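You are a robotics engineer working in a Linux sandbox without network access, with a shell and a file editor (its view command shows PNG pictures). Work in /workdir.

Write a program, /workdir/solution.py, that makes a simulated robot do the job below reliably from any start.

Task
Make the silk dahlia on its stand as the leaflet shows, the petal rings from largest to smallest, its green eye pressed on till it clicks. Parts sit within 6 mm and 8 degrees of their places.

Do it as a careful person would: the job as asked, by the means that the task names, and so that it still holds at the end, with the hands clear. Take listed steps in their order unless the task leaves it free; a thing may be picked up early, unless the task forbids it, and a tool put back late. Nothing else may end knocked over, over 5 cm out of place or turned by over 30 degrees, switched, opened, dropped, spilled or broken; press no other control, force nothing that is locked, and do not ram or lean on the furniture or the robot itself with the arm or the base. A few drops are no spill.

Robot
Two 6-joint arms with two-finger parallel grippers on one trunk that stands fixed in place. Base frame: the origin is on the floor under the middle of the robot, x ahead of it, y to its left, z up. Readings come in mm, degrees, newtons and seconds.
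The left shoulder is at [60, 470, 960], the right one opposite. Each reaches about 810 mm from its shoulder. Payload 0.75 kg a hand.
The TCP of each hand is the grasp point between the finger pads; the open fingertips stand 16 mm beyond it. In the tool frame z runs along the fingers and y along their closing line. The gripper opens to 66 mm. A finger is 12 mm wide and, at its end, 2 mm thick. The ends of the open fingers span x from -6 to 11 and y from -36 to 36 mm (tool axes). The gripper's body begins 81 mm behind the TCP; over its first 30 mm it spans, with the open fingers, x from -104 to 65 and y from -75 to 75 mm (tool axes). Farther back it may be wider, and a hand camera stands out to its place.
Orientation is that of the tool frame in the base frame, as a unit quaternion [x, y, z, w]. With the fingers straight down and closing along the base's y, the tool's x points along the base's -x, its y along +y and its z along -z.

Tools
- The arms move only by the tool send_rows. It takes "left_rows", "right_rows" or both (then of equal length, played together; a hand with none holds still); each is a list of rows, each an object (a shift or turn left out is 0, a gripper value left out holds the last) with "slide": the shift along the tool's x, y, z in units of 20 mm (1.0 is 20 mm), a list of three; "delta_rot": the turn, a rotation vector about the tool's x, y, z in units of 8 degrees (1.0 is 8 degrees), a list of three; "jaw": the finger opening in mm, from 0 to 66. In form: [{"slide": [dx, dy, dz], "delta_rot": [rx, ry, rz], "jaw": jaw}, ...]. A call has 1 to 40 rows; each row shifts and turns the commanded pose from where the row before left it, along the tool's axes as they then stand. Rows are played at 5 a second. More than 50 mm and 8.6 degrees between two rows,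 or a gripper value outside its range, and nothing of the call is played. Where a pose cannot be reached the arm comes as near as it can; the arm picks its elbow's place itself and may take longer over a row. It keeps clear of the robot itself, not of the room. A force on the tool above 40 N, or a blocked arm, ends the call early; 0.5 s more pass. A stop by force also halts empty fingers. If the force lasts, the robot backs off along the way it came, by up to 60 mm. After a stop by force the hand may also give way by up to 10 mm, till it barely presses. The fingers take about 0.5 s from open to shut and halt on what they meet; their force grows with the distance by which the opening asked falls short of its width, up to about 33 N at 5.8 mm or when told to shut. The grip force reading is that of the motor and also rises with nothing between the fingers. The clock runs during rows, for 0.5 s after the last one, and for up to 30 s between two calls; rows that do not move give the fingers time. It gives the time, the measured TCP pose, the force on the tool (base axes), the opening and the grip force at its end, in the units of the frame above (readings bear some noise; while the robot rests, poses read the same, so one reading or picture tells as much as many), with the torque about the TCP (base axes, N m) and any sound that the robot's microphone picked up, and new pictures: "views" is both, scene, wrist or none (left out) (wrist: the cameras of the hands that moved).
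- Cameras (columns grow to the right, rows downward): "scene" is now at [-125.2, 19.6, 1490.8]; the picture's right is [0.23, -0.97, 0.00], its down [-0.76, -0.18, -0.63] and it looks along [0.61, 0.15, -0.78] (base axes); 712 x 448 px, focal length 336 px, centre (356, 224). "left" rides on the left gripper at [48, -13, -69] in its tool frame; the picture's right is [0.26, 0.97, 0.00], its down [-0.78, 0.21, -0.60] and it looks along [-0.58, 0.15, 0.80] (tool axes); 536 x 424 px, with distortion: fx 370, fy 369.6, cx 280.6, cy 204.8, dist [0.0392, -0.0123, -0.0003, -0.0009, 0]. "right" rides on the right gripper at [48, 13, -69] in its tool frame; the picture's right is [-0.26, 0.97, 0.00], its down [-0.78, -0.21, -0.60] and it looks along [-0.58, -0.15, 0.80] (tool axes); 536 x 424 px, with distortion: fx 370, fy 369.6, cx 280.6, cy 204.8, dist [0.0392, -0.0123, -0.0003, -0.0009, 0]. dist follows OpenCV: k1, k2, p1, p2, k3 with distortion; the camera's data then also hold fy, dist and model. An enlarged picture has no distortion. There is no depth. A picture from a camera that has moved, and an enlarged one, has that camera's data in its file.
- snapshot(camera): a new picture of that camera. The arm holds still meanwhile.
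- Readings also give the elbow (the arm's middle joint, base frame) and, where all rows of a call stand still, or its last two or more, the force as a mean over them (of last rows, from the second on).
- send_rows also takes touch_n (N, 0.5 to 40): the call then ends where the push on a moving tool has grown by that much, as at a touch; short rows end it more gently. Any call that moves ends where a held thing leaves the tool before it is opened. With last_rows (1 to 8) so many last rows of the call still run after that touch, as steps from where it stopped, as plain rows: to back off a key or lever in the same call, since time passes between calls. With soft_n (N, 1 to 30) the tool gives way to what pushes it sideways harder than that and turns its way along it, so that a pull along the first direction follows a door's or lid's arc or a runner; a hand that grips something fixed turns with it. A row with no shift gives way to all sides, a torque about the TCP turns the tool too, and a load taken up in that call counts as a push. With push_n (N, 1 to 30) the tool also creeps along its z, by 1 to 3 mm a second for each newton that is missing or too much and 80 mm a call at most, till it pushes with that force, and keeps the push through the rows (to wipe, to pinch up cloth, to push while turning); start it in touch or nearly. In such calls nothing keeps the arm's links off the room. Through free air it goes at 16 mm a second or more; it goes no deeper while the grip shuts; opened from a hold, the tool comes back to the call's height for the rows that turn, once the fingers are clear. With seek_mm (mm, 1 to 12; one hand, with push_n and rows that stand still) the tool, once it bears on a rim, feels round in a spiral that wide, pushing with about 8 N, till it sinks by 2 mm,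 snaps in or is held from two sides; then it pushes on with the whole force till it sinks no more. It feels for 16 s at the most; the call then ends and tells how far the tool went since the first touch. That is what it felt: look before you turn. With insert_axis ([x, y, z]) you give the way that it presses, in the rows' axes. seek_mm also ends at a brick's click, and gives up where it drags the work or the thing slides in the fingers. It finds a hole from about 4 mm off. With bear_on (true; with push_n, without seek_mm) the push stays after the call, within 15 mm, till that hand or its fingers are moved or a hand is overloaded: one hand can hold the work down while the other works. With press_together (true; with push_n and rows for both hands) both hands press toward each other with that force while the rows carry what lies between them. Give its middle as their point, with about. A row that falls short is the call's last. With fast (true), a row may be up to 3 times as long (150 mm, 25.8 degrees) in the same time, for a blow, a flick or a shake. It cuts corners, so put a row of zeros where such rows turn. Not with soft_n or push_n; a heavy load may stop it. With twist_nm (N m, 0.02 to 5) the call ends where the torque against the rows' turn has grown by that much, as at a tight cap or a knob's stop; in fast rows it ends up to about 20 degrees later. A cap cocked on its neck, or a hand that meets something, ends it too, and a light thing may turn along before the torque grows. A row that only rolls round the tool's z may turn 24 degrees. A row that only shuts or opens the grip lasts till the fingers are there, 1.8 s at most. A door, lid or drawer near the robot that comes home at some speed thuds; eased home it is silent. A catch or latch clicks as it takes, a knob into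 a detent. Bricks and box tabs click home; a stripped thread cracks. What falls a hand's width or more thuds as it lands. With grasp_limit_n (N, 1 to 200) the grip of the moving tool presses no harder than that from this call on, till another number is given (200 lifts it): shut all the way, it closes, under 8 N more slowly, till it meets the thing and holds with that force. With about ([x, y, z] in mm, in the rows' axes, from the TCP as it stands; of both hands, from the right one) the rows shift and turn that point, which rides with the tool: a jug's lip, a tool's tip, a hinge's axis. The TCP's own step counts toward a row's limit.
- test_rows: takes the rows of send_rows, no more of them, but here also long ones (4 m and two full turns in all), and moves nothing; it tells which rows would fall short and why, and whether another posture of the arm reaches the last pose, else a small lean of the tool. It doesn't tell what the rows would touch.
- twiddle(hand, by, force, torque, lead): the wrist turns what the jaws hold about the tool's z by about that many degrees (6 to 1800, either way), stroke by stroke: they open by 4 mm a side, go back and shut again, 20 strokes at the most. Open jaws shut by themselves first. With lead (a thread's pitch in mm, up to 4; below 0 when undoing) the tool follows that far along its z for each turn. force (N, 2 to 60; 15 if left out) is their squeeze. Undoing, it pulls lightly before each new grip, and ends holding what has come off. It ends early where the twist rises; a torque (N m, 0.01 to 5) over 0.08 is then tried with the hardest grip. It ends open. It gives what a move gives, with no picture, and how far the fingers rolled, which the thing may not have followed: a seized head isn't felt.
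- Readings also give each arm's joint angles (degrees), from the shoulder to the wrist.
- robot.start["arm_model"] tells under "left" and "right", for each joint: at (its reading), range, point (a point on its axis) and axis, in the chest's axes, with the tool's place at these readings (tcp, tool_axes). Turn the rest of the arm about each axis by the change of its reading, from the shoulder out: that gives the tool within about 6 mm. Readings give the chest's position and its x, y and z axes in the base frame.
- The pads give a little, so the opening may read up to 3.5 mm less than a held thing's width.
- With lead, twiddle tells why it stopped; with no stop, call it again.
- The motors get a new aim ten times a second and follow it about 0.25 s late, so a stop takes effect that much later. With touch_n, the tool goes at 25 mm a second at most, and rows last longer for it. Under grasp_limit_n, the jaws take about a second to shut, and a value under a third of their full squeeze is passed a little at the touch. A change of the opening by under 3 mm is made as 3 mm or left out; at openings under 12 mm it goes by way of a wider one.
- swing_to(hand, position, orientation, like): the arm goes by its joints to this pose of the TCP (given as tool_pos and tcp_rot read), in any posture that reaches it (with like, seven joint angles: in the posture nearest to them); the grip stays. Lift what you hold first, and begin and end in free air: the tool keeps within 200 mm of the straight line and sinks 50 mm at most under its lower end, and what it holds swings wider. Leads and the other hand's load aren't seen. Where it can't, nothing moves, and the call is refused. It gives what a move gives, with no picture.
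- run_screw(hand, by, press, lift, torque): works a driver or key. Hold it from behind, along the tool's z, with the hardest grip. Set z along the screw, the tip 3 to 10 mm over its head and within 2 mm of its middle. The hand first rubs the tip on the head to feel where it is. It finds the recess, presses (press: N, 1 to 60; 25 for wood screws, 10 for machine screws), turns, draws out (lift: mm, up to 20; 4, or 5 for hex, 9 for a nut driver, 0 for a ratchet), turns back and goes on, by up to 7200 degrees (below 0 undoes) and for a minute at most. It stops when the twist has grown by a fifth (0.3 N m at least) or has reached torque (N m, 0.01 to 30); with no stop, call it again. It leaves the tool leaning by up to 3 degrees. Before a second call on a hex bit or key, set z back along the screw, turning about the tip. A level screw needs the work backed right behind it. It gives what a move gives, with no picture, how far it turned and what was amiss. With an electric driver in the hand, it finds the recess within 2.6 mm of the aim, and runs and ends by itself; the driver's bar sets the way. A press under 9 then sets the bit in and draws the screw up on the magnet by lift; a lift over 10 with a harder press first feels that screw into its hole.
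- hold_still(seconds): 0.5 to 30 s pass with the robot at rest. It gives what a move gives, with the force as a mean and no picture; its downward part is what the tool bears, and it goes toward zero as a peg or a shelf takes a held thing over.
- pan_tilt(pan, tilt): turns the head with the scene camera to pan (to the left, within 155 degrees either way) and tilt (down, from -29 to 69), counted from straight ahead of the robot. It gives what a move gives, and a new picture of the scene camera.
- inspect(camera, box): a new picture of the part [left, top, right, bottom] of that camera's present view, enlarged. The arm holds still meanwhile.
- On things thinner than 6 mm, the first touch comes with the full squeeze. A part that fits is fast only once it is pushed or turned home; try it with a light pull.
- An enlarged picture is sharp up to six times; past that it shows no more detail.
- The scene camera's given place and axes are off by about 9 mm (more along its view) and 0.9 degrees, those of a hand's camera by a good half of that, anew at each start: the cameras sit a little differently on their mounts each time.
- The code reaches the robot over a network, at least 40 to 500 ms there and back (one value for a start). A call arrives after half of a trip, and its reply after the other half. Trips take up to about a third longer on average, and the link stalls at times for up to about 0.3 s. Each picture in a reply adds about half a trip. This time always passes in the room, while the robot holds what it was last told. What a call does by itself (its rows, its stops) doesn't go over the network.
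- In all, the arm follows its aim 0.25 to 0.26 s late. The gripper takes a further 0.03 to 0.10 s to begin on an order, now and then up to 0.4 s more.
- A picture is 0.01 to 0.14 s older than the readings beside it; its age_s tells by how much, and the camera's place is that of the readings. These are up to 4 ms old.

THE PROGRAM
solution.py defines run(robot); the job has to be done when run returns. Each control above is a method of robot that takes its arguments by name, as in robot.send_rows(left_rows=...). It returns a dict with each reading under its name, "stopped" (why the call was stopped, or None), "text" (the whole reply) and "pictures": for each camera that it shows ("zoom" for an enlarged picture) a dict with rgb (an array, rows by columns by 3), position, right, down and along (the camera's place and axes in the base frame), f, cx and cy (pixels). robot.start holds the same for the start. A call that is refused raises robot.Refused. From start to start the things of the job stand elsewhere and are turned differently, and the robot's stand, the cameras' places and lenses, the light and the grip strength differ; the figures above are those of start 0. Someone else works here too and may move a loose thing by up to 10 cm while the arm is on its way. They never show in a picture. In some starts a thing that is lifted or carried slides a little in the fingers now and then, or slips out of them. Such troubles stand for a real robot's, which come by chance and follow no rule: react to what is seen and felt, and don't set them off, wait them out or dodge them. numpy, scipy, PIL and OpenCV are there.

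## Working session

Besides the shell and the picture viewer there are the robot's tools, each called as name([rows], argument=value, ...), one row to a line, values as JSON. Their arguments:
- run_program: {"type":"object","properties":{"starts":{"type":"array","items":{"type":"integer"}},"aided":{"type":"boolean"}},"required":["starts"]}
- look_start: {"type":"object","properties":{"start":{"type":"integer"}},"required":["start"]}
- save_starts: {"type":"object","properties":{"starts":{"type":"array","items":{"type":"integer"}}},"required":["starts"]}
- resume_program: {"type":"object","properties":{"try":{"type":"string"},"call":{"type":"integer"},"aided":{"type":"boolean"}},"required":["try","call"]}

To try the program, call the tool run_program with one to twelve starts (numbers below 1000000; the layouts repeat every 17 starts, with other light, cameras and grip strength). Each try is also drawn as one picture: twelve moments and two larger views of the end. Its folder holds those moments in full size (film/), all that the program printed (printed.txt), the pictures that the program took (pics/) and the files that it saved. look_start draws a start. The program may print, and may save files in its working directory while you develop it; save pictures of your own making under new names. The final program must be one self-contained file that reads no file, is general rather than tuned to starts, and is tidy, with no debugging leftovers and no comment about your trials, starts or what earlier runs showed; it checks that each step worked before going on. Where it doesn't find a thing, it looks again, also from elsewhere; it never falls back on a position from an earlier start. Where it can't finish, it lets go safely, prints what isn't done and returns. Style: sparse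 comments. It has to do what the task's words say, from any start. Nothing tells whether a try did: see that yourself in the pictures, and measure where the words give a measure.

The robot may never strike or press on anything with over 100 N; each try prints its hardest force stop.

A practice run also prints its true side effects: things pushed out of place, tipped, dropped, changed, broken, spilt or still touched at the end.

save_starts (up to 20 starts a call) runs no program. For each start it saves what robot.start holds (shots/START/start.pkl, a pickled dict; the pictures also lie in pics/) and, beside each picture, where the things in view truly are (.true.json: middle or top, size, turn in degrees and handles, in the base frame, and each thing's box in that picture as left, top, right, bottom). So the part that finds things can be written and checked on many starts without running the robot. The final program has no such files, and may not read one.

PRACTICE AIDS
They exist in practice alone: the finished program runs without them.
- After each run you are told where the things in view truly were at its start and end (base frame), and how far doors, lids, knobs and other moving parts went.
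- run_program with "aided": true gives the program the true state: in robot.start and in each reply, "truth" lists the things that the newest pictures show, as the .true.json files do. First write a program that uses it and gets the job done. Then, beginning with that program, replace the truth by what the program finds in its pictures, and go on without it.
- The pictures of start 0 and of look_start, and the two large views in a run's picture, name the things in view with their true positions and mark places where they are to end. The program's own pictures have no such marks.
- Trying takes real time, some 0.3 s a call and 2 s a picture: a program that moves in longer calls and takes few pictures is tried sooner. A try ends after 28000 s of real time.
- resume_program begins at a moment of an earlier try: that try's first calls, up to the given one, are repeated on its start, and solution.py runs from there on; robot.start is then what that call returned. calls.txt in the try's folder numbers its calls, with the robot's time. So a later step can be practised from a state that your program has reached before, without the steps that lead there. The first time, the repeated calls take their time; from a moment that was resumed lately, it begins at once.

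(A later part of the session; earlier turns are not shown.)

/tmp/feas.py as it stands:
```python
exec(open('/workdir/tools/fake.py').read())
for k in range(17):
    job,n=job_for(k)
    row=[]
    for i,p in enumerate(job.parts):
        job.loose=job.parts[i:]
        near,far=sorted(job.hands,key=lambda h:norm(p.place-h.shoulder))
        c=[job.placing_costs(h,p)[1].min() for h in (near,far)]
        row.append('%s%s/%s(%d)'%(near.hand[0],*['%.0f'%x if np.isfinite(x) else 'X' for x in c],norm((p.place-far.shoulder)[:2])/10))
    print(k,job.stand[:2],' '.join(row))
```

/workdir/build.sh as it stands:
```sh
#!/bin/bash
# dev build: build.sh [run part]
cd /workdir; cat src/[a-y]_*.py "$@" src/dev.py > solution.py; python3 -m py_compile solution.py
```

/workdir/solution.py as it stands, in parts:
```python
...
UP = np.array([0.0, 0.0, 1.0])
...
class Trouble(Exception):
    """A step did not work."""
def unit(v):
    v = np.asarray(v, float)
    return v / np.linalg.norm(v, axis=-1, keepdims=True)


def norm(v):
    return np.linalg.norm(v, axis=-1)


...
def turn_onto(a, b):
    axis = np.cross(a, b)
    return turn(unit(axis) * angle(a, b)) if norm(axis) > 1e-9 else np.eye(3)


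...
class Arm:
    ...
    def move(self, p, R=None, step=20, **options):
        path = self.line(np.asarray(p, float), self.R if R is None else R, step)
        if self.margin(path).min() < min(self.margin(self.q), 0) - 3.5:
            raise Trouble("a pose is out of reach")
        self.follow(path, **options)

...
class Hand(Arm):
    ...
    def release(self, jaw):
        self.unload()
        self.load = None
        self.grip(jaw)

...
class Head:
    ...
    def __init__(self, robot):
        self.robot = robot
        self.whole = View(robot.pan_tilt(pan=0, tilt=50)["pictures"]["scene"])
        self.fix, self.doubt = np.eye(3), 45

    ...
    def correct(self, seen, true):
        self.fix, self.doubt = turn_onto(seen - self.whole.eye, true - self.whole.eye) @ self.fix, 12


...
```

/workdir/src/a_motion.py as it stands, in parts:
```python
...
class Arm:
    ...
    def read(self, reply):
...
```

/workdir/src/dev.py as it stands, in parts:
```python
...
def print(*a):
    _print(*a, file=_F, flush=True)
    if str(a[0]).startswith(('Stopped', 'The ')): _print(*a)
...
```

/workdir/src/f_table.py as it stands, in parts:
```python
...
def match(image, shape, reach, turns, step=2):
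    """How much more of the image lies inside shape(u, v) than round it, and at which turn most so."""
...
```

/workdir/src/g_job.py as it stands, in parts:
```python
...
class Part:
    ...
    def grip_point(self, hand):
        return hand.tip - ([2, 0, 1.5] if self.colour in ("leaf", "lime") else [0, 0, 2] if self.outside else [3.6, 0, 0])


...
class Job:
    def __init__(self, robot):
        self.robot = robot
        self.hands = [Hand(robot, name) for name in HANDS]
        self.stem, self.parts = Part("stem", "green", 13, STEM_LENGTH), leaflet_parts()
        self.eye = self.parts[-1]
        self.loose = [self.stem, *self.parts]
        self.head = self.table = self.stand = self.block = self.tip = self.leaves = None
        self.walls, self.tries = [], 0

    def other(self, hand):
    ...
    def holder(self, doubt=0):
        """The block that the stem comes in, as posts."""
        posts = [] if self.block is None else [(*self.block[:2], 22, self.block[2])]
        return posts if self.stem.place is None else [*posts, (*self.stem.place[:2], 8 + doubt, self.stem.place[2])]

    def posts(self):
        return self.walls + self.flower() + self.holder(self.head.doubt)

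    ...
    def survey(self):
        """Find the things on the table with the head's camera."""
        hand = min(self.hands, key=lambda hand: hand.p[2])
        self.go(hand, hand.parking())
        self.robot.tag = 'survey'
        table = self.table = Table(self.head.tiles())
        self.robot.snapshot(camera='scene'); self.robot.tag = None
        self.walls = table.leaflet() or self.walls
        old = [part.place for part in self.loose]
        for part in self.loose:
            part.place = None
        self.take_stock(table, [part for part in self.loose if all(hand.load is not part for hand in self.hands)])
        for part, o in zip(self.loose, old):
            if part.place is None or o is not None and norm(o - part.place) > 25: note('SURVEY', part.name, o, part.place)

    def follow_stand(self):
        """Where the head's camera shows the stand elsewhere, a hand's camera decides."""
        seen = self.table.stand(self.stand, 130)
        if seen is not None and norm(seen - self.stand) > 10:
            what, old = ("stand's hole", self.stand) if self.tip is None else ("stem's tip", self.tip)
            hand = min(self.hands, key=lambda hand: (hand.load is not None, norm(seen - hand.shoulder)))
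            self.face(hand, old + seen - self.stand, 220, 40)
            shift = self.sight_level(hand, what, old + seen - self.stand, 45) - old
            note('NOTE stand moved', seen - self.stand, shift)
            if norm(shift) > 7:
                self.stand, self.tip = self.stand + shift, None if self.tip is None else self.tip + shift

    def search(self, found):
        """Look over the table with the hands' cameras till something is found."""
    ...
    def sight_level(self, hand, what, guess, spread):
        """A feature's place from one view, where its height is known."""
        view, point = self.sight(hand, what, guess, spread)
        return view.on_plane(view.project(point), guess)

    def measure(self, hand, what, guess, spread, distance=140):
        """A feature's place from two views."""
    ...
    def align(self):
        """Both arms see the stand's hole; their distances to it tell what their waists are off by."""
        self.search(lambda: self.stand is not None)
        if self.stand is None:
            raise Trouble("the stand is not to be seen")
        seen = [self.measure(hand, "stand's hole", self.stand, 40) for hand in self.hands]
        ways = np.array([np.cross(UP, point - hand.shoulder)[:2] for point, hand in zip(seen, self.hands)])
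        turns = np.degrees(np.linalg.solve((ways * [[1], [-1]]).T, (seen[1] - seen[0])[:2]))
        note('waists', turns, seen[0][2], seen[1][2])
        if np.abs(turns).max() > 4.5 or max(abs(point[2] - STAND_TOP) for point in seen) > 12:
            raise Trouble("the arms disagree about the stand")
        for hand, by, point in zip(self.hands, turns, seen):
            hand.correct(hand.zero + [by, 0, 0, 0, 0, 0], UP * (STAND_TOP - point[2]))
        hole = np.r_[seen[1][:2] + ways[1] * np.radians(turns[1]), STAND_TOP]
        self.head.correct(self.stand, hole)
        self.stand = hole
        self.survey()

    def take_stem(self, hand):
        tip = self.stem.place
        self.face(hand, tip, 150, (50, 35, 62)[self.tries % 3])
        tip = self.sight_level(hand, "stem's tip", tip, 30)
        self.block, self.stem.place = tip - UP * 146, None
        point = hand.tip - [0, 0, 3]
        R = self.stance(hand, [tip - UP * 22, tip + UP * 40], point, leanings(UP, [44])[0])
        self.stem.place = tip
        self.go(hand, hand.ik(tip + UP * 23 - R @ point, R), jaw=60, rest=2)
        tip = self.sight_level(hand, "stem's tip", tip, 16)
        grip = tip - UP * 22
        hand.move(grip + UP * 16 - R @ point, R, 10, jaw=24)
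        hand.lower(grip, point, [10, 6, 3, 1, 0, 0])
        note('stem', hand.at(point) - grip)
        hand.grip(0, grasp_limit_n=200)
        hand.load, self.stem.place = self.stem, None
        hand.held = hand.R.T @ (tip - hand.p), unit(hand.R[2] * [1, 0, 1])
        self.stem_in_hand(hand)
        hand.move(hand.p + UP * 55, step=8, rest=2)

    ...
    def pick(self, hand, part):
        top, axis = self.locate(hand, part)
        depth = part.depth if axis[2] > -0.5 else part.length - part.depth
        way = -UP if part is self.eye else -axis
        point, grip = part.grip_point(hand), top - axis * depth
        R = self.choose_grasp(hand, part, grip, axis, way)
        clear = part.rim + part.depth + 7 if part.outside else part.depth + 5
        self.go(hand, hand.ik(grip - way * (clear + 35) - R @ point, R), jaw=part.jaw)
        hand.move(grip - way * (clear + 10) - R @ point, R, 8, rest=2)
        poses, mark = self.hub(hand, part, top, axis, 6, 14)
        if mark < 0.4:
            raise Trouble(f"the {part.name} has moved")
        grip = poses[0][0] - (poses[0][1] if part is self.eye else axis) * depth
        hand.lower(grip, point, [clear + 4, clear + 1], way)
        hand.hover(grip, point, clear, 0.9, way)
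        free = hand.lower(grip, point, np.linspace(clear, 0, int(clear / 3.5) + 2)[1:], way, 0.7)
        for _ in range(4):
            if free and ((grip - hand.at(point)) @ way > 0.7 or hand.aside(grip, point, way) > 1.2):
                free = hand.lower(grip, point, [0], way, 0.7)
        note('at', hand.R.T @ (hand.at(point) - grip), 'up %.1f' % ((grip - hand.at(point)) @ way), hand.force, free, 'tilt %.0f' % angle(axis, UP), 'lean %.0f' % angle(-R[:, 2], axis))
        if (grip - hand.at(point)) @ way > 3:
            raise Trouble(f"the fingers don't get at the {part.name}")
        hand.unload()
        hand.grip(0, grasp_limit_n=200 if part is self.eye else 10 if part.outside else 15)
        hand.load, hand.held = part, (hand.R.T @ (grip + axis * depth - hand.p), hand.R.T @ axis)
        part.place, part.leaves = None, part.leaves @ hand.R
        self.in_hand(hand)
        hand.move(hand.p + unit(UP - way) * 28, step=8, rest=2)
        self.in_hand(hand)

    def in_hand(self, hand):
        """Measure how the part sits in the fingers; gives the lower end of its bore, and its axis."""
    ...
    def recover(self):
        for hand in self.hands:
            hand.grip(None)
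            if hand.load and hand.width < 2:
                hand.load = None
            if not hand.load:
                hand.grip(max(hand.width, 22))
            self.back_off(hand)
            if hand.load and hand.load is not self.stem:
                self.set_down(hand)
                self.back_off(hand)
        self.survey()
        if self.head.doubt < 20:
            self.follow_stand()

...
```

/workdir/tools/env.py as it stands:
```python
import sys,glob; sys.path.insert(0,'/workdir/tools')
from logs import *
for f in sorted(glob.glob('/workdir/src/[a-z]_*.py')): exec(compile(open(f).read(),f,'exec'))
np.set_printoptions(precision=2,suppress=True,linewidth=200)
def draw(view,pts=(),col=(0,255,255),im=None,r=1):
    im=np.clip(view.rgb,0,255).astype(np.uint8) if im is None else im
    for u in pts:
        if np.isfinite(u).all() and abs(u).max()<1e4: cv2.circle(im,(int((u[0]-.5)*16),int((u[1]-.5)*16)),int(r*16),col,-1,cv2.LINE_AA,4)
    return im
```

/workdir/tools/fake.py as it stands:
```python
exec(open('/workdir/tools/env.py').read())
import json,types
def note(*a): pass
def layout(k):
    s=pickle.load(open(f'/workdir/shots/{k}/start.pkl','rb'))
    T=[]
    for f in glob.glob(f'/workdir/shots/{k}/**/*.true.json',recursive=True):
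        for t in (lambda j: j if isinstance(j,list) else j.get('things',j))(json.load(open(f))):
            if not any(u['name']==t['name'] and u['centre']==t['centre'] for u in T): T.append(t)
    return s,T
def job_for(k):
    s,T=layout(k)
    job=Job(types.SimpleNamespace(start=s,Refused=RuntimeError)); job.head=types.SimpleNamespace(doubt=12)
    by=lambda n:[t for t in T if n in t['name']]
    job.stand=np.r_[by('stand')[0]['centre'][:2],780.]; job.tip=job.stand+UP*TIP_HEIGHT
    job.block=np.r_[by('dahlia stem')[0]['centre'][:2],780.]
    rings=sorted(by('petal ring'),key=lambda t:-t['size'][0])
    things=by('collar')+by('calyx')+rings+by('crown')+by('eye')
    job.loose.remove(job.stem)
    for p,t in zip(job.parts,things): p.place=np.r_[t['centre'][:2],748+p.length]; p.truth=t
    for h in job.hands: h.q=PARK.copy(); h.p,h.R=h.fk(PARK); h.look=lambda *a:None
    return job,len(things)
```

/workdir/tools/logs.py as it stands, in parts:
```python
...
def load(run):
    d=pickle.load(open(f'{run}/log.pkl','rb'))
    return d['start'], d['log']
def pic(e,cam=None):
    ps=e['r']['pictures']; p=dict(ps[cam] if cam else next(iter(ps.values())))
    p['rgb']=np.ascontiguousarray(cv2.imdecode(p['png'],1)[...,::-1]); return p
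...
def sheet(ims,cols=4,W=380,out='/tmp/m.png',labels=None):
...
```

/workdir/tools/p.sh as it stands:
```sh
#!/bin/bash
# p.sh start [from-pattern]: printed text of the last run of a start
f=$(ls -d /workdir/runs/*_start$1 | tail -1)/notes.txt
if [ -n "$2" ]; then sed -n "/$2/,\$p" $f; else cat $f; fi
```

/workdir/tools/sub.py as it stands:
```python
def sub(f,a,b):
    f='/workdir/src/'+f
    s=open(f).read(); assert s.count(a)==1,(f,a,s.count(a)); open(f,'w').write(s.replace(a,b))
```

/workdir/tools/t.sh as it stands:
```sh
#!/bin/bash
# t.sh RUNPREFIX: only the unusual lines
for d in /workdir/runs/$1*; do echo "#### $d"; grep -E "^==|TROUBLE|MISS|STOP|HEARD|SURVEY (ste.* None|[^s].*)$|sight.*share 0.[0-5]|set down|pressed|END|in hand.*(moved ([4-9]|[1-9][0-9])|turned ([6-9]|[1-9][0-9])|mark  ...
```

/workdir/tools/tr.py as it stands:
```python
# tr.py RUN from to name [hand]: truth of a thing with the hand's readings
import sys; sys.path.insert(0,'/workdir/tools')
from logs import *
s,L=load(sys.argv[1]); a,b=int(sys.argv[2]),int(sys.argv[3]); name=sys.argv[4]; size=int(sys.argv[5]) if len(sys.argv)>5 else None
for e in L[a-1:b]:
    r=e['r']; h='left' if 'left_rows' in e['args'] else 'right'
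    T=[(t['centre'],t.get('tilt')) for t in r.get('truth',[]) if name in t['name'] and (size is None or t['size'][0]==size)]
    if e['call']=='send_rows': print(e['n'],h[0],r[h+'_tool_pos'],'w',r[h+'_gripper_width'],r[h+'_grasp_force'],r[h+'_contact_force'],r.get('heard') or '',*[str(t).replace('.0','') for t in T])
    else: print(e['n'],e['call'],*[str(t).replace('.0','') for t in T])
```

```bash
cd /workdir && cat > tools/grips.py <<'E'
import sys,glob,re,numpy as np,collections
np.set_printoptions(precision=1,suppress=True,linewidth=220)
vec=lambda s:np.array(s.split(),float)
out=collections.defaultdict(list)
for d in sorted(sum([glob.glob('/workdir/runs/'+a+'*') for a in sys.argv[1:]],[])):
    tips={};lines=open(d+'/notes.txt').read().split('\n'); part=None
    for i,l in enumerate(lines):
        m=re.match(r'tip (\w+) \[(.*?)\]',l)
        if m: tips[m[1]]=vec(m[2])
        m=re.match(r"== put_on \['(.*)'\]",l)
        if m: part=m[1]
        m=re.match(r'  \[(\d+)\] at \[(.*?)\] up (\S+) \[(.*?)\]',l)
        if m and 'in hand' in lines[i+1]:
            g=re.search(r'in hand \[(.*?)\].*lean (\S+) side.* (\S+)$',lines[i+1]); top=vec(g[1]); a=np.radians(float(g[2])); ax=np.array([np.sin(a),0,-np.cos(a)])
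            tip=tips['left' if part[:3] in('124','110','96 ','82 ') else 'right']
            outside=part[:2] in('62','48','st')
            pt=tip-([2,0,1.5] if 'collar' in part or part=='eye' else [0,0,2] if outside else [3.6,0,0])
            rest=' '.join(lines[i+2:i+6]); lost='left the tool' in rest or 'not in the fingers' in rest
            out[part].append(((top-pt)@ax,(top-pt)@[np.cos(a),0,np.sin(a)],float(m[3]),lost,d[-11:],m[1],float(g[3])))
for p,v in out.items():
    v.sort(); print(p,' '.join('%.1f%s'%(x[0],'!' if x[3] else '') for x in v))
    print('    side',np.percentile([x[1] for x in v],[0,10,50,90,100]),'up',np.percentile([x[2] for x in v],[0,10,50,90,100]),[(x[4],x[5]) for x in v if x[3]])
E
python3 tools/grips.py 04
```

```text
first leaf collar 3.3 3.6 3.6 4.3 4.4 4.7 5.2 5.3 5.4 5.8 5.9 6.1 6.1 6.3 6.3 6.5 6.8 6.8 7.1 7.2 7.3 7.5 7.5
    side [-1.  -0.8 -0.2  0.7  1.2] up [-3.  -1.4 -0.5  0.3  0.6] []
second leaf collar 3.2 3.4 4.1 4.1 4.3 5.3 5.4 5.4 5.5 5.6 5.7 6.2 6.3 6.5 6.5 6.7 6.8 6.9 7.0 7.8 8.2 8.7
    side [-1.1 -0.9 -0.2  0.7  1.2] up [-2.2 -1.9 -0.4  0.4  0.6] []
calyx 5.4 5.5 5.5 5.6 5.9 6.0 6.2 6.2 6.3 6.4 6.4 6.4 6.5 6.5 6.8 6.8 6.8 6.9 7.0 7.0 7.2 7.5 8.6
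    side [-0.4 -0.2  0.3  0.6  0.8] up [-2.5 -1.3 -0.2  0.6  0.6] []
124 mm ring 3.9 4.1! 4.1 4.5 4.9 5.2 5.3 5.4 5.4 5.5 5.6 5.7 5.7 5.8 5.8 5.9! 5.9 5.9 5.9 6.0 6.1 6.2 6.3
    side [-1.  -0.7  0.2  1.4  2.1] up [-1.8 -1.7 -0.5  0.5  0.7] [('043_start62', '380'), ('042_start34', '391')]
110 mm ring 4.6 4.7 5.0 5.0 5.0 5.4 5.4 5.4 5.4 5.5 5.5! 5.5 5.5 5.5 5.5 5.6 5.6 5.6 5.7 5.8 5.9 5.9
    side [-1.4 -1.1  0.   1.   3.3] up [-1.6 -1.3 -0.5  0.3  0.6] [('043_start62', '463')]
96 mm ring 4.3 4.4 4.6 4.7 4.7 4.8 4.9 5.0 5.0 5.1 5.2 5.3 5.4 5.5 5.6 5.6 5.6 5.7 5.8 6.0 6.1
    side [-0.8 -0.6  0.2  1.7  2.8] up [-1.2 -0.9  0.   0.3  0.6] []
82 mm ring 4.1 4.3 4.4 4.6 4.8 4.9 5.0 5.0 5.2 5.2 5.3 5.4 5.5 5.7 5.7 5.7 5.7 5.9 5.9 6.2
    side [-1.9 -1.   0.3  1.6  2.5] up [-1.5 -1.2 -0.3  0.5  0.6] []
62 mm ring -11.4 -11.4 -11.2 -11.1 -11.0 -10.9 -10.9 -10.0 -9.9 -9.8 -9.8 -9.3 -9.2 -9.0 -8.9 -8.8 -8.7 -8.4 -7.9 -7.4
    side [-0.7 -0.3  0.4  1.1  1.4] up [-2.8 -1.3  0.2  0.6  0.7] []
48 mm ring -9.2 -8.7 -8.2 -8.2 -8.0 -7.8 -7.6 -7.6 -7.5 -7.4 -7.3 -6.8 -6.7 -6.6 -6.4 -6.4 -5.9 -5.8 -5.3 -3.7
    side [-1.8 -0.4  0.3  1.1  1.5] up [-3.4 -1.2  0.1  0.4  0.6] []
stamen crown -4.4 -4.4 -4.2 -4.0 -3.5 -3.4 -3.3 -3.2 -3.2 -3.0 -3.0 -2.9 -2.8 -2.8 -2.6 -1.8 -1.3 -1.1 -0.7 2.4
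    side [-0.1  0.1  0.8  2.9  3.7] up [-4.4 -0.9 -0.3  0.6  0.7] []
eye 2.5 3.6 4.1 4.1 4.5 4.5 4.8 4.9 5.1 5.3 5.4 5.5 5.7 6.1 6.2 6.5 6.7 8.0 9.1 9.3 10.0 11.4
    side [-2.1 -0.6  0.2  1.1  1.7] up [-5.3 -1.3 -0.2  0.6  0.7] []
```

```bash
cd /workdir && cat > /tmp/e.py <<'E'
import sys; sys.path.insert(0,'/workdir/tools')
from sub import sub
P,F,T,J='b_plan.py','d_find.py','f_table.py','g_job.py'
sub(J,'if self.outside else [3.6, 0, 0])','if self.outside else [4.6, 0, 0.8])')
sub(J,'''        self.in_hand(hand)
        hand.move(hand.p + unit(UP - way) * 28, step=8, rest=2)''','''        self.in_hand(hand)
        if not part.outside and hand.tip[2] - hand.held[0][2] < 2.8 - self.tries / 2:
            hand.release(part.jaw)
            raise Trouble(f"the grip on the {part.name} is too shallow")
        hand.move(hand.p + unit(UP - way) * 28, step=8, rest=2)''')
sub(J,'''        self.walls, self.tries = [], 0
''','''        self.walls, self.tries, self.aligned = [], 0, False
''')
sub(J,'self.holder(self.head.doubt)','self.holder(12 if self.aligned else 45)')
sub(T,'''        self.fix, self.doubt = np.eye(3), 45''','''        self.fix = np.eye(3)''')
sub(T,'''        self.fix, self.doubt = turn_onto(seen - self.whole.eye, true - self.whole.eye) @ self.fix, 12''','''        self.fix = turn_onto(seen - self.whole.eye, true - self.whole.eye) @ self.fix''')
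sub(J,'''        if self.head.doubt < 20:
            self.follow_stand()''','''        if self.aligned:
            self.follow_stand()''')
sub(J,'''        old = [part.place for part in self.loose]
''','''        self.stand = self.stand if self.aligned else None
        old = [part.place for part in self.loose]
''')
sub(J,'''                self.stand, self.tip = self.stand + shift, None if self.tip is None else self.tip + shift
''','''                self.stand, self.tip = self.stand + shift, None if self.tip is None else self.tip + shift
                self.survey()
''')
sub(J,'''        ways = np.array([np.cross(UP, point - hand.shoulder)[:2] for point, hand in zip(seen, self.hands)])
''','''        if norm(self.measure(self.hands[0], "stand's hole", seen[0], 6) - seen[0]) > 4:
            raise Trouble("the stand has moved")
        ways = np.array([np.cross(UP, point - hand.shoulder)[:2] for point, hand in zip(seen, self.hands)])
''')
sub(J,'''        self.stand = hole
''','''        self.stand, self.aligned = hole, True
''')
sub(J,'''self.sight_level(hand, "stem's tip", tip, 30)''','''self.sight_level(hand, "stem's tip", tip, 30 + 5 * self.tries)''')
E
python3 /tmp/e.py && sed -i 's/; job.head=types.SimpleNamespace(doubt=12)/; job.aligned=True/' tools/fake.py && sed -i 's/else \[3.6,0,0\])/else [4.6,0,.8])/' tools/grips.py && ./build.sh && grep -n "aligned" solution.py
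```

```text
Traceback (most recent call last):
  File "/tmp/e.py", line 15, in <module>
    sub(T,'''        self.fix, self.doubt = np.eye(3), 45''','''        self.fix = np.eye(3)''')
    ~~~^^^^^^^^^^^^^^^^^^^^^^^^^^^^^^^^^^^^^^^^^^^^^^^^^^^^^^^^^^^^^^^^^^^^^^^^^^^^^^^^^^^^^^^^^
  File "/workdir/tools/sub.py", line 3, in sub
    s=open(f).read(); assert s.count(a)==1,(f,a,s.count(a)); open(f,'w').write(s.replace(a,b))
                             ^^^^^^^^^^^^^
AssertionError: ('/workdir/src/f_table.py', '        self.fix, self.doubt = np.eye(3), 45', 0)
```

```bash
cd /workdir && python3 - <<'E'
s=open('/tmp/e.py').read()
head=s[:s.index("sub(J,'if self.outside")]
rest=s[s.index("sub(T,'''        self.fix, self.doubt = np.eye"):].replace("sub(T,","sub('e_hand.py',")
exec(head+rest)
E
sed -i 's/; job.head=types.SimpleNamespace(doubt=12)/; job.aligned=True/' tools/fake.py && sed -i 's/else \[3.6,0,0\])/else [4.6,0,.8])/' tools/grips.py && ./build.sh && grep -n "aligned\|too shallow\|can_place" solution.py; python3 /tmp/feas.py 2>&1 | head -3
```

```text
1111:        self.walls, self.tries, self.aligned = [], 0, False
1135:        return self.walls + self.flower() + self.holder(12 if self.aligned else 45)
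1162:        self.stand = self.stand if self.aligned else None
1206:        serves = self.tries % 4 != 3 and self.can_place(near, part)
1304:        self.stand, self.aligned = hole, True
1451:    def can_place(self, hand, part):
1521:            raise Trouble(f"the grip on the {part.name} is too shallow")
1620:        direct = self.can_place(hand, part)
1647:        spot = self.table.free_spot([hand] if self.can_place(hand, part) else self.hands, max(part.size, part.length) / 2)
1680:        if self.aligned:
0 [484. -75.] r2/2(89) r2/2(96) r3/3(84) l3/3(104) l3/3(76) l3/3(94) lX/3(87) r1/1(88) r2/2(102) r2/2(100) r3/3(90)
1 [397. -22.] r2/2(89) r2/2(93) r3/3(82) l3/3(94) l3/3(68) l3/3(85) l3/3(81) r1/1(78) r2/2(98) r2/2(101) r3/3(108)
2 [486.  19.] r2/2(77) r2/2(84) r3/3(86) l3/3(100) l3/3(70) l3/3(86) l3/3(82) r1/1(73) r2/2(86) r2/2(92) r3/3(92)
```

run_program(starts=[51,78,75,62,68,86], aided=true)

```text
start 51: the program ran to its end; ended at 1452 s after 778 calls; force stops 0; side effects: none; picture: runs/044_start51/film.png
truly, at the start (base frame, mm): flower stand middle [484.0, -75.0, 760.0], turned 155.0 degrees; dahlia stem middle [652.0, -358.0, 837.0], turned -90.0 degrees; dahlia leaf collar middle [613.0, -240.0, 757.0], turned -90.0 degrees; dahlia leaf collar middle [710.0, -249.0, 757.0], turned 178.0 degrees; dahlia calyx middle [520.0, -244.0, 754.0], turned -176.0 degrees; petal ring middle [636.0, 403.0, 751.0], turned 94.0 degrees; petal ring middle [502.0, 157.0, 757.0], turned 125.0 degrees; petal ring middle [457.0, 392.0, 760.0], turned 159.0 degrees; petal ring middle [661.0, 165.0, 761.0], turned 29.0 degrees; petal ring middle [436.0, -332.0, 762.0], turned -141.0 degrees; petal ring middle [714.0, -317.0, 760.0],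 turned 15.0 degrees; stamen crown middle [552.0, -406.0, 752.0], turned 108.0 degrees; flower eye middle [502.0, -316.0, 755.0], turned -178.0 degrees; dahlia trimmings board middle [565.0, -280.0, 757.0], turned -90.0 degrees; dahlia parts board middle [567.0, 278.0, 747.0], turned -93.0 degrees
truly, at the end (base frame, mm): flower stand middle [484.0, -75.0, 760.0], turned 155.0 degrees; dahlia leaf collar middle [483.0, -77.0, 829.0], turned -45.0 degrees; dahlia leaf collar middle [484.0, -76.0, 811.0], turned 135.0 degrees; petal ring middle [483.0, -77.0, 856.0], turned -53.0 degrees; petal ring middle [483.0, -77.0, 869.0], turned -171.0 degrees; petal ring middle [482.0, -78.0, 881.0], turned -50.0 degrees; petal ring middle [482.0, -77.0, 891.0], turned 36.0 degrees; petal ring middle [482.0, -78.0, 900.0], turned -13.0 degrees; petal ring middle [482.0, -78.0, 907.0], turned -46.0 degrees; stamen crown middle [482.0, -78.0, 911.0], turned -173.0 degrees; flower eye middle [482.0, -78.0, 921.0], turned 26.0 degrees

start 78: the program ran to its end; ended at 1493 s after 926 calls; force stops 0; side effects: none; picture: runs/044_start78/film.png
truly, at the start (base frame, mm): flower stand middle [467.0, 85.0, 760.0], turned 151.0 degrees; dahlia stem middle [555.0, -283.0, 837.0], turned -96.0 degrees; dahlia leaf collar middle [529.0, -161.0, 757.0], turned -96.0 degrees; dahlia leaf collar middle [595.0, -168.0, 757.0], turned -96.0 degrees; dahlia calyx middle [323.0, -116.0, 750.0], turned 93.0 degrees; petal ring middle [558.0, 495.0, 754.0], turned -89.0 degrees; petal ring middle [348.0, 314.0, 758.0], turned 106.0 degrees; petal ring middle [340.0, 507.0, 760.0], turned -24.0 degrees; petal ring middle [481.0, 334.0, 761.0], turned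 122.0 degrees; petal ring middle [333.0, -201.0, 762.0], turned 72.0 degrees; petal ring middle [393.0, -319.0, 754.0], turned -158.0 degrees; stamen crown middle [459.0, -306.0, 755.0], turned 175.0 degrees; flower eye middle [589.0, -255.0, 755.0], turned 40.0 degrees; dahlia trimmings board middle [477.0, -196.0, 757.0], turned -96.0 degrees
truly, at the end (base frame, mm): flower stand middle [467.0, 85.0, 760.0], turned 151.0 degrees; dahlia leaf collar middle [788.0, -163.0, 774.0], turned -20.0 degrees; dahlia leaf collar middle [794.0, -148.0, 767.0], turned -21.0 degrees; dahlia calyx middle [783.0, -176.0, 781.0], turned 8.0 degrees; petal ring middle [778.0, -188.0, 787.0], turned -19.0 degrees; petal ring middle [774.0, -200.0, 792.0], turned -57.0 degrees; petal ring middle [770.0, -210.0, 797.0], turned -27.0 degrees; petal ring middle [766.0, -218.0, 801.0], turned 129.0 degrees; petal ring middle [762.0, -227.0, 805.0], turned -11.0 degrees; petal ring middle [760.0, -233.0, 808.0], turned 149.0 degrees; stamen crown middle [652.0, -299.0, 747.0], turned 79.0 degrees; flower eye middle [523.0, -374.0, 747.0], turned -58.0 degrees; dahlia parts board middle [435.0, 401.0, 747.0], turned -87.0 degrees
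Stopped, as the stem's tip is not where it was expected. Not in place: eye.

start 75: the program ran to its end; ended at 1469 s after 800 calls; force stops 0; side effects: none; picture: runs/044_start75/film.png
truly, at the start (base frame, mm): flower stand middle [414.0, 54.0, 760.0], turned -13.0 degrees; dahlia stem middle [602.0, -308.0, 837.0], turned -90.0 degrees; dahlia leaf collar middle [569.0, -196.0, 757.0], turned 77.0 degrees; dahlia leaf collar middle [630.0, -190.0, 757.0], turned -90.0 degrees; dahlia calyx middle [495.0, -150.0, 754.0], turned -90.0 degrees; petal ring middle [661.0, 471.0, 754.0], turned -36.0 degrees; petal ring middle [476.0, 274.0, 758.0], turned 125.0 degrees; petal ring middle [484.0, 468.0, 760.0], turned -73.0 degrees; petal ring middle [360.0, 418.0, 754.0], turned -19.0 degrees; petal ring middle [385.0, -97.0, 755.0], turned 111.0 degrees; petal ring middle [411.0, -363.0, 753.0], turned 60.0 degrees; stamen crown middle [459.0, -254.0, 755.0], turned -123.0 degrees; flower eye middle [641.0, -313.0, 755.0], turned 131.0 degrees; dahlia trimmings board middle [515.0, -230.0, 757.0], turned -90.0 degrees
truly, at the end (base frame, mm): flower stand middle [414.0, 54.0, 760.0], turned -13.0 degrees; dahlia leaf collar middle [415.0, 52.0, 829.0], turned 122.0 degrees; dahlia leaf collar middle [415.0, 53.0, 811.0], turned -62.0 degrees; petal ring middle [416.0, 53.0, 856.0], turned 57.0 degrees; petal ring middle [416.0, 53.0, 869.0], turned 132.0 degrees; petal ring middle [416.0, 52.0, 881.0], turned 151.0 degrees; petal ring middle [417.0, 52.0, 891.0], turned -145.0 degrees; petal ring middle [417.0, 52.0, 900.0], turned 52.0 degrees; petal ring middle [417.0, 52.0, 907.0], turned -120.0 degrees; stamen crown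 middle [417.0, 52.0, 911.0], turned 9.0 degrees; flower eye middle [417.0, 52.0, 921.0], turned -114.0 degrees; dahlia parts board middle [531.0, 381.0, 747.0], turned -90.0 degrees

start 62: the program ran to its end; ended at 1199 s after 703 calls; force stops 0; side effects: none; picture: runs/044_start62/film.png
truly, at the start (base frame, mm): flower stand middle [474.0, 111.0, 760.0], turned 25.0 degrees; dahlia stem middle [555.0, -268.0, 837.0], turned -87.0 degrees; dahlia leaf collar middle [510.0, -153.0, 757.0], turned -87.0 degrees; dahlia leaf collar middle [592.0, -116.0, 757.0], turned -81.0 degrees; dahlia calyx middle [449.0, -154.0, 754.0], turned -98.0 degrees; petal ring middle [602.0, 438.0, 754.0], turned 14.0 degrees; petal ring middle [392.0, 307.0, 758.0], turned 163.0 degrees; petal ring middle [443.0, 448.0, 760.0], turned 51.0 degrees; petal ring middle [538.0, 287.0, 761.0], turned 74.0 degrees; petal ring middle [316.0, -93.0, 762.0], turned 150.0 degrees; petal ring middle [364.0, -217.0, 760.0], turned 142.0 degrees; stamen crown middle [507.0, -266.0, 755.0], turned -44.0 degrees; flower eye middle [592.0, -307.0, 755.0], turned -112.0 degrees; dahlia trimmings board middle [464.0, -195.0, 757.0], turned -87.0 degrees; dahlia parts board middle [464.0, 335.0, 747.0], turned -96.0 degrees
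truly, at the end (base frame, mm): flower stand middle [474.0, 111.0, 760.0], turned 25.0 degrees; dahlia leaf collar middle [474.0, 113.0, 829.0], turned -18.0 degrees; dahlia leaf collar middle [474.0, 113.0, 811.0], turned -18.0 degrees; petal ring middle [475.0, 113.0, 856.0], turned -24.0 degrees; petal ring middle [474.0, 113.0, 869.0], turned 53.0 degrees; petal ring middle [474.0, 113.0, 881.0], turned -79.0 degrees; petal ring middle [474.0, 114.0, 891.0], turned -114.0 degrees; petal ring middle [474.0, 114.0, 900.0], turned 50.0 degrees; petal ring middle [474.0, 114.0, 907.0], turned 35.0 degrees; stamen crown middle [474.0, 114.0, 911.0], turned 64.0 degrees; flower eye middle [474.0, 114.0, 921.0], turned -132.0 degrees; dahlia parts board middle [464.0, 335.0, 747.0], turned -96.0 degrees

start 68: the program ran to its end; ended at 1853 s after 1010 calls; force stops 0; side effects: none; picture: runs/044_start68/film.png
truly, at the start (base frame, mm): flower stand middle [484.0, -75.0, 760.0], turned 155.0 degrees; dahlia stem middle [652.0, -358.0, 837.0], turned -90.0 degrees; dahlia leaf collar middle [613.0, -240.0, 757.0], turned -90.0 degrees; dahlia leaf collar middle [710.0, -249.0, 757.0], turned 178.0 degrees; dahlia calyx middle [520.0, -244.0, 754.0], turned -176.0 degrees; petal ring middle [636.0, 403.0, 751.0], turned 94.0 degrees; petal ring middle [502.0, 157.0, 757.0], turned 125.0 degrees; petal ring middle [457.0, 392.0, 760.0], turned 159.0 degrees; petal ring middle [661.0, 165.0, 761.0], turned 29.0 degrees; petal ring middle [436.0, -332.0, 762.0], turned -141.0 degrees; petal ring middle [714.0, -317.0, 760.0], turned 15.0 degrees; stamen crown middle [552.0, -406.0, 752.0], turned 108.0 degrees; flower eye middle [502.0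, -316.0, 755.0], turned -178.0 degrees; dahlia trimmings board middle [565.0, -280.0, 757.0], turned -90.0 degrees; dahlia parts board middle [567.0, 278.0, 747.0], turned -93.0 degrees
truly, at the end (base frame, mm): flower stand middle [484.0, -75.0, 760.0], turned 155.0 degrees; dahlia leaf collar middle [486.0, -74.0, 829.0], turned -28.0 degrees; dahlia leaf collar middle [486.0, -74.0, 811.0], turned 153.0 degrees; petal ring middle [486.0, -74.0, 856.0], turned -24.0 degrees; petal ring middle [487.0, -73.0, 869.0], turned 175.0 degrees; petal ring middle [487.0, -74.0, 881.0], turned -74.0 degrees; petal ring middle [487.0, -73.0, 891.0], turned -78.0 degrees; petal ring middle [487.0, -73.0, 900.0], turned -7.0 degrees; petal ring middle [488.0, -73.0, 907.0], turned -37.0 degrees; stamen crown middle [488.0, -73.0, 911.0], turned -171.0 degrees; flower eye middle [488.0, -73.0, 921.0], turned 22.0 degrees

start 86: the program ran to its end; ended at 1113 s after 789 calls; force stops 0; side effects: none; picture: runs/044_start86/film.png
truly, at the start (base frame, mm): flower stand middle [397.0, -22.0, 760.0], turned 150.0 degrees; dahlia stem middle [570.0, -413.0, 837.0], turned -90.0 degrees; dahlia leaf collar middle [532.0, -295.0, 757.0], turned -90.0 degrees; dahlia leaf collar middle [599.0, -295.0, 757.0], turned -90.0 degrees; dahlia calyx middle [464.0, -254.0, 754.0], turned -90.0 degrees; petal ring middle [564.0, 324.0, 754.0], turned -108.0 degrees; petal ring middle [366.0, 146.0, 758.0], turned -164.0 degrees; petal ring middle [299.0, 351.0, 757.0], turned -160.0 degrees; petal ring middle [561.0, 175.0, 761.0], turned -135.0 degrees; petal ring middle [349.0, -265.0, 762.0], turned 27.0 degrees; petal ring middle [418.0, -447.0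, 760.0], turned 105.0 degrees; stamen crown middle [523.0, -434.0, 755.0], turned 156.0 degrees; flower eye middle [593.0, -478.0, 747.0], turned -56.0 degrees; dahlia trimmings board middle [483.0, -334.0, 757.0], turned -90.0 degrees; dahlia parts board middle [452.0, 232.0, 747.0], turned -93.0 degrees
truly, at the end (base frame, mm): flower stand middle [397.0, -22.0, 760.0], turned 150.0 degrees; dahlia leaf collar middle [396.0, -21.0, 811.0], turned 51.0 degrees; dahlia leaf collar middle [396.0, -21.0, 829.0], turned 51.0 degrees; petal ring middle [396.0, -21.0, 856.0], turned -125.0 degrees; petal ring middle [396.0, -20.0, 869.0], turned -109.0 degrees; petal ring middle [396.0, -21.0, 881.0], turned -92.0 degrees; petal ring middle [395.0, -20.0, 891.0], turned -160.0 degrees; petal ring middle [395.0, -20.0, 900.0], turned -49.0 degrees; petal ring middle [395.0, -20.0, 907.0], turned 73.0 degrees; stamen crown middle [395.0, -20.0, 911.0], turned -152.0 degrees; flower eye middle [394.0, -19.0, 926.0], turned -89.0 degrees; dahlia trimmings board middle [483.0, -335.0, 757.0], turned -90.0 degrees
```

```bash
cd /workdir && tools/t.sh 044 150 | grep -v "share 0.00\|SURVEY" | uniq -f1 | head -90
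```

```text
#### /workdir/runs/044_start51
== put_on ['82 mm ring']
  [500] TROUBLE the 82 mm ring has to be taken anew
  [502] set down 82 mm ring [433.5   44.5  744.59] tilt 1
== put_on ['eye']
  [768] pressed [  0.2   -0.11 -10.99] [-3.1 -3.8  9.9]
END calls 778 cpu 79
#### /workdir/runs/044_start62
== put_on ['eye']
  [693] pressed [ -0.11   1.07 -11.02] [-0.5 -0.8 11.7]
END calls 703 cpu 71
#### /workdir/runs/044_start68
== calibrate ['left']
  [22] TROUBLE the 82 mm ring did not serve to calibrate the left arm
== align []
  [130]    sight stand's hole [475.25 -67.42 775.1 ] share 0.51
== put_on ['82 mm ring']
  [542] TROUBLE the 82 mm ring has to be taken anew
  [544] set down 82 mm ring [438.5   42.5  744.58] tilt 1
== put_on ['stamen crown']
  [724] TROUBLE the stamen crown is not where it was seen
== put_on ['eye']
  [1000] pressed [  0.03   1.06 -11.55] [-0.7  0.4 14. ]
END calls 1010 cpu 151
#### /workdir/runs/044_start75
== put_on ['62 mm ring']
  [567] MISS [ 3.82  2.54 -1.57] [2.8 3.5 9.3]
== put_on ['eye']
  [712] TROUBLE a place is out of the right hand's reach
  [717] set down eye [ 527.5  -422.5   748.38] tilt 11
  [741] NOTE stand moved [-24.78  -2.9    0.  ] [ 1.38 -0.67  0.  ]
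  [790] pressed [  0.24  -0.12 -12.91] [ 1.6  2.7 14.7]
END calls 800 cpu 80
#### /workdir/runs/044_start78
== put_on ['96 mm ring']
  [453] HEARD thud
  [453] STOP stopped in row 12 (left hand): the held thing left the tool; the commanded pose is now the measured one
  [453] TROUBLE stopped in row 12 (left hand): the held thing left the tool; the commanded pose is now the measured one
== put_on ['62 mm ring']
  [584] in hand [-0.6   3.62 23.94] moved 4.0 turned 7.8 lean 38.6 side -8.0 seen 38.1 -8.9 mark 0.86 58.3
== put_on ['eye']
  [766] pressed [-0.43 -0.13 -7.12] [-1.3 -1.3 26.3]
  [766] MISS [-0.43 -0.13 -7.12] [-1.3 -1.3 26.3]
  [769] HEARD thud, thud
  [772] TROUBLE the stem's tip is not where it was expected
  [777] set down eye [ 520.5  -376.5   748.43] tilt 11
  [801] TROUBLE the stem's tip is not where it was expected
END calls 926 cpu 102
#### /workdir/runs/044_start86
== put_on ['eye']
  [674] TROUBLE the eye has to be taken anew
  [679] set down eye [ 414.5  -161.5   749.12] tilt 100
  [761] pressed [ 1.04  0.99 -8.27] [-2.5 -3.8 26.2]
  [761] MISS [ 1.04  0.99 -8.27] [-2.5 -3.8 26.2]
  [763] STOP stopped in row 4 (right hand): the held thing left the tool; the commanded pose is now the measured one
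  [763] TROUBLE stopped in row 4 (right hand): the held thing left the tool; the commanded pose is now the measured one
END calls 789 cpu 82
```

```bash
cd /workdir && tools/p.sh 78 "'eye'" | head -14 | cut -c1-150; python3 tools/tr.py runs/044_start78 742 769 "flower eye" | cut -c1-130; tools/p.sh 86 "'eye'" | tail -16 | cut -c1-150; python3 tools/tr.py runs/044_start86 741 764 "flower eye" | cut -c1-130
```

```text
== put_on ['eye']
  [704]    view [-1.14 -3.34 -0.43] tilt 1 1 mark 1.00
  [707]    view [-1.23 -3.24 -0.18] tilt 0 0 mark 1.00
  [719] at [-2.35 -1.09  3.33] up -4.1 [ 0.2 -0.4  1. ] True tilt 0 lean 33
  [721] in hand [6.72 0.25 6.54] moved 2.4 turned 0.1 lean 33.3 side 0.0 seen 36.0 -2.0 mark 0.66 14.6
  [723] in hand [6.68 0.24 6.64] moved 0.1 turned 0.0 lean 33.3 side 0.0 seen 35.8 -1.9 mark 0.64 14.6
  [725] in hand [6.64 0.15 6.83] moved 0.2 turned 0.0 lean 33.3 side 0.0 seen 35.9 -1.4 mark 0.70 14.6
  [731] in hand [6.68 0.2  6.66] moved 0.2 turned 0.0 lean 33.3 side 0.0 seen 35.6 -1.3 mark 0.63 14.6
  [766] pressed [-0.43 -0.13 -7.12] [-1.3 -1.3 26.3]
  [766] MISS [-0.43 -0.13 -7.12] [-1.3 -1.3 26.3]
  [769] HEARD thud, thud
  [772]    sight stem's tip [466.43  88.42 922.55] share 0.00
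  [772] TROUBLE the stem's tip is not where it was expected
  [777] set down eye [ 520.5  -376.5   748.43] tilt 11
742 r [457.7, 84.5, 937.4] w 14.6 33.4 [5.0, 9.4, 2.9]  ([466, 88, 928], 3)
743 r [458.1, 84.9, 936.9] w 14.6 33.5 [5.6, 7.5, 3.9]  ([466, 89, 928], 3)
744 r [458.4, 84.8, 936.9] w 14.6 33.7 [5.7, 8.1, 5.2]  ([467, 89, 928], 3)
745 r [457.9, 84.3, 936.8] w 14.6 32.5 [4.6, 6.9, 5.8]  ([466, 88, 927], 3)
746 r [458.2, 85.1, 936.7] w 14.6 33.3 [3.3, 5.8, 5.6]  ([466, 89, 927], 2)
747 r [458.0, 85.3, 936.6] w 14.6 32.7 [1.0, 2.2, 4.2]  ([466, 89, 927], 2)
748 r [457.9, 85.3, 936.6] w 14.6 32.5 [0.5, -1.0, 4.2]  ([466, 89, 927], 2)
749 r [458.2, 85.8, 935.8] w 14.6 33.5 [3.6, 5.7, 8.3]  ([466, 90, 927], 2)
750 r [458.0, 85.7, 935.6] w 14.6 33.0 [2.2, 2.9, 8.6]  ([466, 90, 927], 2)
751 r [457.7, 85.0, 934.5] w 14.6 32.6 [0.2, 0.4, 8.9]  ([466, 89, 926], 2)
752 r [457.8, 85.3, 934.4] w 14.6 32.7 [2.9, 2.8, 10.1]  ([466, 89, 926], 2)
753 r [456.9, 84.7, 934.1] w 14.6 32.3 [3.4, 5.3, 11.7]  ([465, 89, 925], 2)
754 r [457.0, 84.7, 933.8] w 14.6 33.0 [-0.5, -1.7, 11.8]  ([465, 89, 925], 2)
755 r [456.8, 84.4, 933.8] w 14.6 33.3 [-2.7, -3.1, 10.8]  ([465, 88, 925], 2)
756 r [457.4, 85.2, 933.6] w 14.6 32.8 [0.5, 0.5, 11.1]  ([466, 89, 925], 2)
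757 r [457.8, 86.4, 933.7] w 14.6 32.9 [0.8, 1.5, 13.7]  ([466, 90, 925], 2)
758 r [458.5, 85.3, 933.3] w 14.6 32.7 [2.9, 4.3, 16.5]  ([467, 89, 925], 2)
759 r [456.8, 85.1, 932.9] w 14.6 33.0 [3.2, 4.0, 17.5]  ([465, 89, 924], 2)
760 r [456.9, 85.3, 932.7] w 14.6 33.1 [3.4, 3.6, 18.0]  ([465, 89, 924], 2)
761 r [457.5, 85.0, 932.8] w 14.6 33.4 [-2.6, -4.6, 17.1]  ([466, 89, 924], 2)
762 r [457.5, 85.0, 932.8] w 14.6 32.9 [-3.1, -4.1, 19.3]  ([466, 89, 924], 2)
763 r [458.4, 86.0, 932.5] w 14.6 32.8 [-0.5, -1.0, 19.9]  ([467, 90, 924], 3)
764 r [458.4, 86.0, 932.3] w 14.6 33.2 [4.2, 5.5, 24.5]  ([467, 90, 924], 3)
765 r [458.3, 85.8, 932.3] w 14.6 32.6 [3.0, 4.6, 25.7]  ([467, 90, 924], 3)
766 r [456.7, 84.3, 932.2] w 14.6 32.9 [-1.3, -1.3, 26.3]  ([465, 88, 924], 2)
767 inspect ([465, 88, 924], 2)
768 r [456.1, 84.1, 967.7] w 14.6 33.2 [-1.0, -0.3, -0.8]  ([464, 88, 959], 2)
769 r [470.6, -399.4, 1110.3] w 14.6 33.1 [4.6, 1.9, 0.9] thud, thud ([471, -401, 1098], 48)
  [679] set down eye [ 414.5  -161.5   749.12] tilt 100
  [707]    view [ -1.46   1.42 -16.69] tilt 87 87 mark 0.94
  [710]    view [ -0.88   1.6  -16.16] tilt 86 86 mark 0.96
  [722] at [-0.26  2.05 -1.22] up 1.9 [-5.9 -2.6 12. ] False tilt 87 lean 60
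  [725] in hand [ 3.36  0.74 16.8 ] moved 2.1 turned 0.2 lean 59.9 side 3.0 seen 60.1 8.5 mark 0.68 13.3
  [727] in hand [ 3.56  0.81 17.13] moved 0.4 turned 1.6 lean 61.4 side 3.5 seen 63.5 8.9 mark 0.79 13.3
  [729] in hand [ 4.    0.74 16.61] moved 0.7 turned 0.5 lean 61.9 side 3.5 seen 63.3 8.2 mark 0.78 13.1
  [735] in hand [ 3.83  0.94 16.93] moved 0.4 turned 1.1 lean 62.4 side 4.5 seen 63.3 9.5 mark 0.68 13.1
  [761] pressed [ 1.04  0.99 -8.27] [-2.5 -3.8 26.2]
  [761] MISS [ 1.04  0.99 -8.27] [-2.5 -3.8 26.2]
  [763] STOP stopped in row 4 (right hand): the held thing left the tool; the commanded pose is now the measured one
  [763] TROUBLE stopped in row 4 (right hand): the held thing left the tool; the commanded pose is now the measured one
  [780] SURVEY eye None None
  [782] top eye dz 9.4 miss 1.0 share 0.88
  [785] top eye dz -0.1 miss 1.1 share 0.99
END calls 789 cpu 82
741 r [410.2, -35.8, 954.3] w 13.1 32.6 [-3.6, -2.1, 0.1]  ([394, -21, 934], 7)
742 r [410.3, -35.8, 954.3] w 13.1 33.2 [-5.5, -2.7, 0.3]  ([394, -21, 934], 7)
743 r [410.3, -35.8, 954.1] w 13.1 32.6 [0.2, -0.1, 1.7]  ([394, -21, 933], 6)
744 r [410.6, -35.7, 952.5] w 13.1 32.8 [1.7, 0.8, 1.0]  ([394, -21, 932], 6)
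745 r [410.4, -35.7, 950.5] w 13.1 33.3 [1.4, 0.4, 1.0]  ([394, -21, 930], 6)
746 r [410.3, -35.5, 949.3] w 13.1 33.3 [2.1, 1.2, 3.2]  ([394, -21, 929], 6)
747 r [410.3, -35.3, 948.9] w 13.1 32.9 [1.2, 0.0, 3.4]  ([394, -20, 928], 6)
748 r [410.3, -35.1, 947.9] w 13.1 33.2 [-0.7, -1.7, 6.2]  ([394, -21, 927], 6)
749 r [410.5, -35.0, 947.5] w 13.1 33.4 [-0.6, 0.1, 8.3]  ([394, -21, 927], 5)
750 r [410.2, -35.3, 947.1] w 13.1 32.9 [0.2, 0.3, 8.6]  ([394, -21, 927], 5)
751 r [411.3, -35.2, 945.7] w 13.1 33.4 [-3.8, -2.5, 9.7]  ([395, -20, 925], 9)
752 r [411.3, -36.8, 944.8] w 12.9 32.7 [-1.2, -1.5, 9.1]  ([394, -21, 925], 15)
753 r [411.9, -36.2, 944.2] w 12.9 32.8 [3.5, 0.2, 12.6]  ([395, -21, 925], 18)
754 r [411.7, -37.2, 944.0] w 12.9 33.5 [-0.1, -0.3, 14.2]  ([394, -21, 925], 19)
755 r [412.0, -36.5, 943.5] w 12.9 32.9 [-3.0, -2.8, 17.5]  ([394, -21, 925], 19)
756 r [412.6, -36.1, 943.3] w 12.9 32.8 [4.6, 1.5, 19.3]  ([395, -20, 925], 20)
757 r [411.5, -37.3, 943.2] w 12.9 32.7 [5.3, 2.5, 19.8]  ([394, -21, 924], 21)
758 r [411.5, -37.4, 943.2] w 12.9 33.8 [0.9, -1.5, 22.1]  ([394, -21, 924], 21)
759 r [411.7, -37.4, 943.0] w 12.7 32.9 [0.5, -0.7, 21.9]  ([394, -21, 924], 21)
760 r [412.4, -37.0, 942.8] w 12.7 32.5 [-3.0, -4.3, 24.6]  ([394, -21, 924], 21)
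761 r [412.3, -36.7, 942.5] w 12.7 32.9 [-2.5, -3.8, 26.2]  ([394, -20, 924], 22)
762 inspect ([394, -20, 924], 22)
763 r [412.7, -38.9, 948.6] w 0.0 25.6 [-0.4, -0.1, -2.0]  ([394, -19, 926], 7)
764 l [261.8, 466.5, 1094.0] w 60.0 0.1 [0.3, 0.6, 0.1]  ([394, -19, 926], 7)
```

```bash
cd /workdir && python3 - <<'E'
exec(open('/workdir/tools/env.py').read())
ims=[];lab=[]
for run,ns in (('044_start78',range(738,768)),('044_start86',range(736,790))):
    s,L=load('runs/'+run)
    for e in L:
        if e['n'] in ns and e['r']['pictures'] and not e['tag']: ims.append(pic(e)['rgb']); lab.append(run[-2:]+' %d'%e['n'])
sheet(ims,4,350,labels=lab)
E
```

```text
(no output)
```

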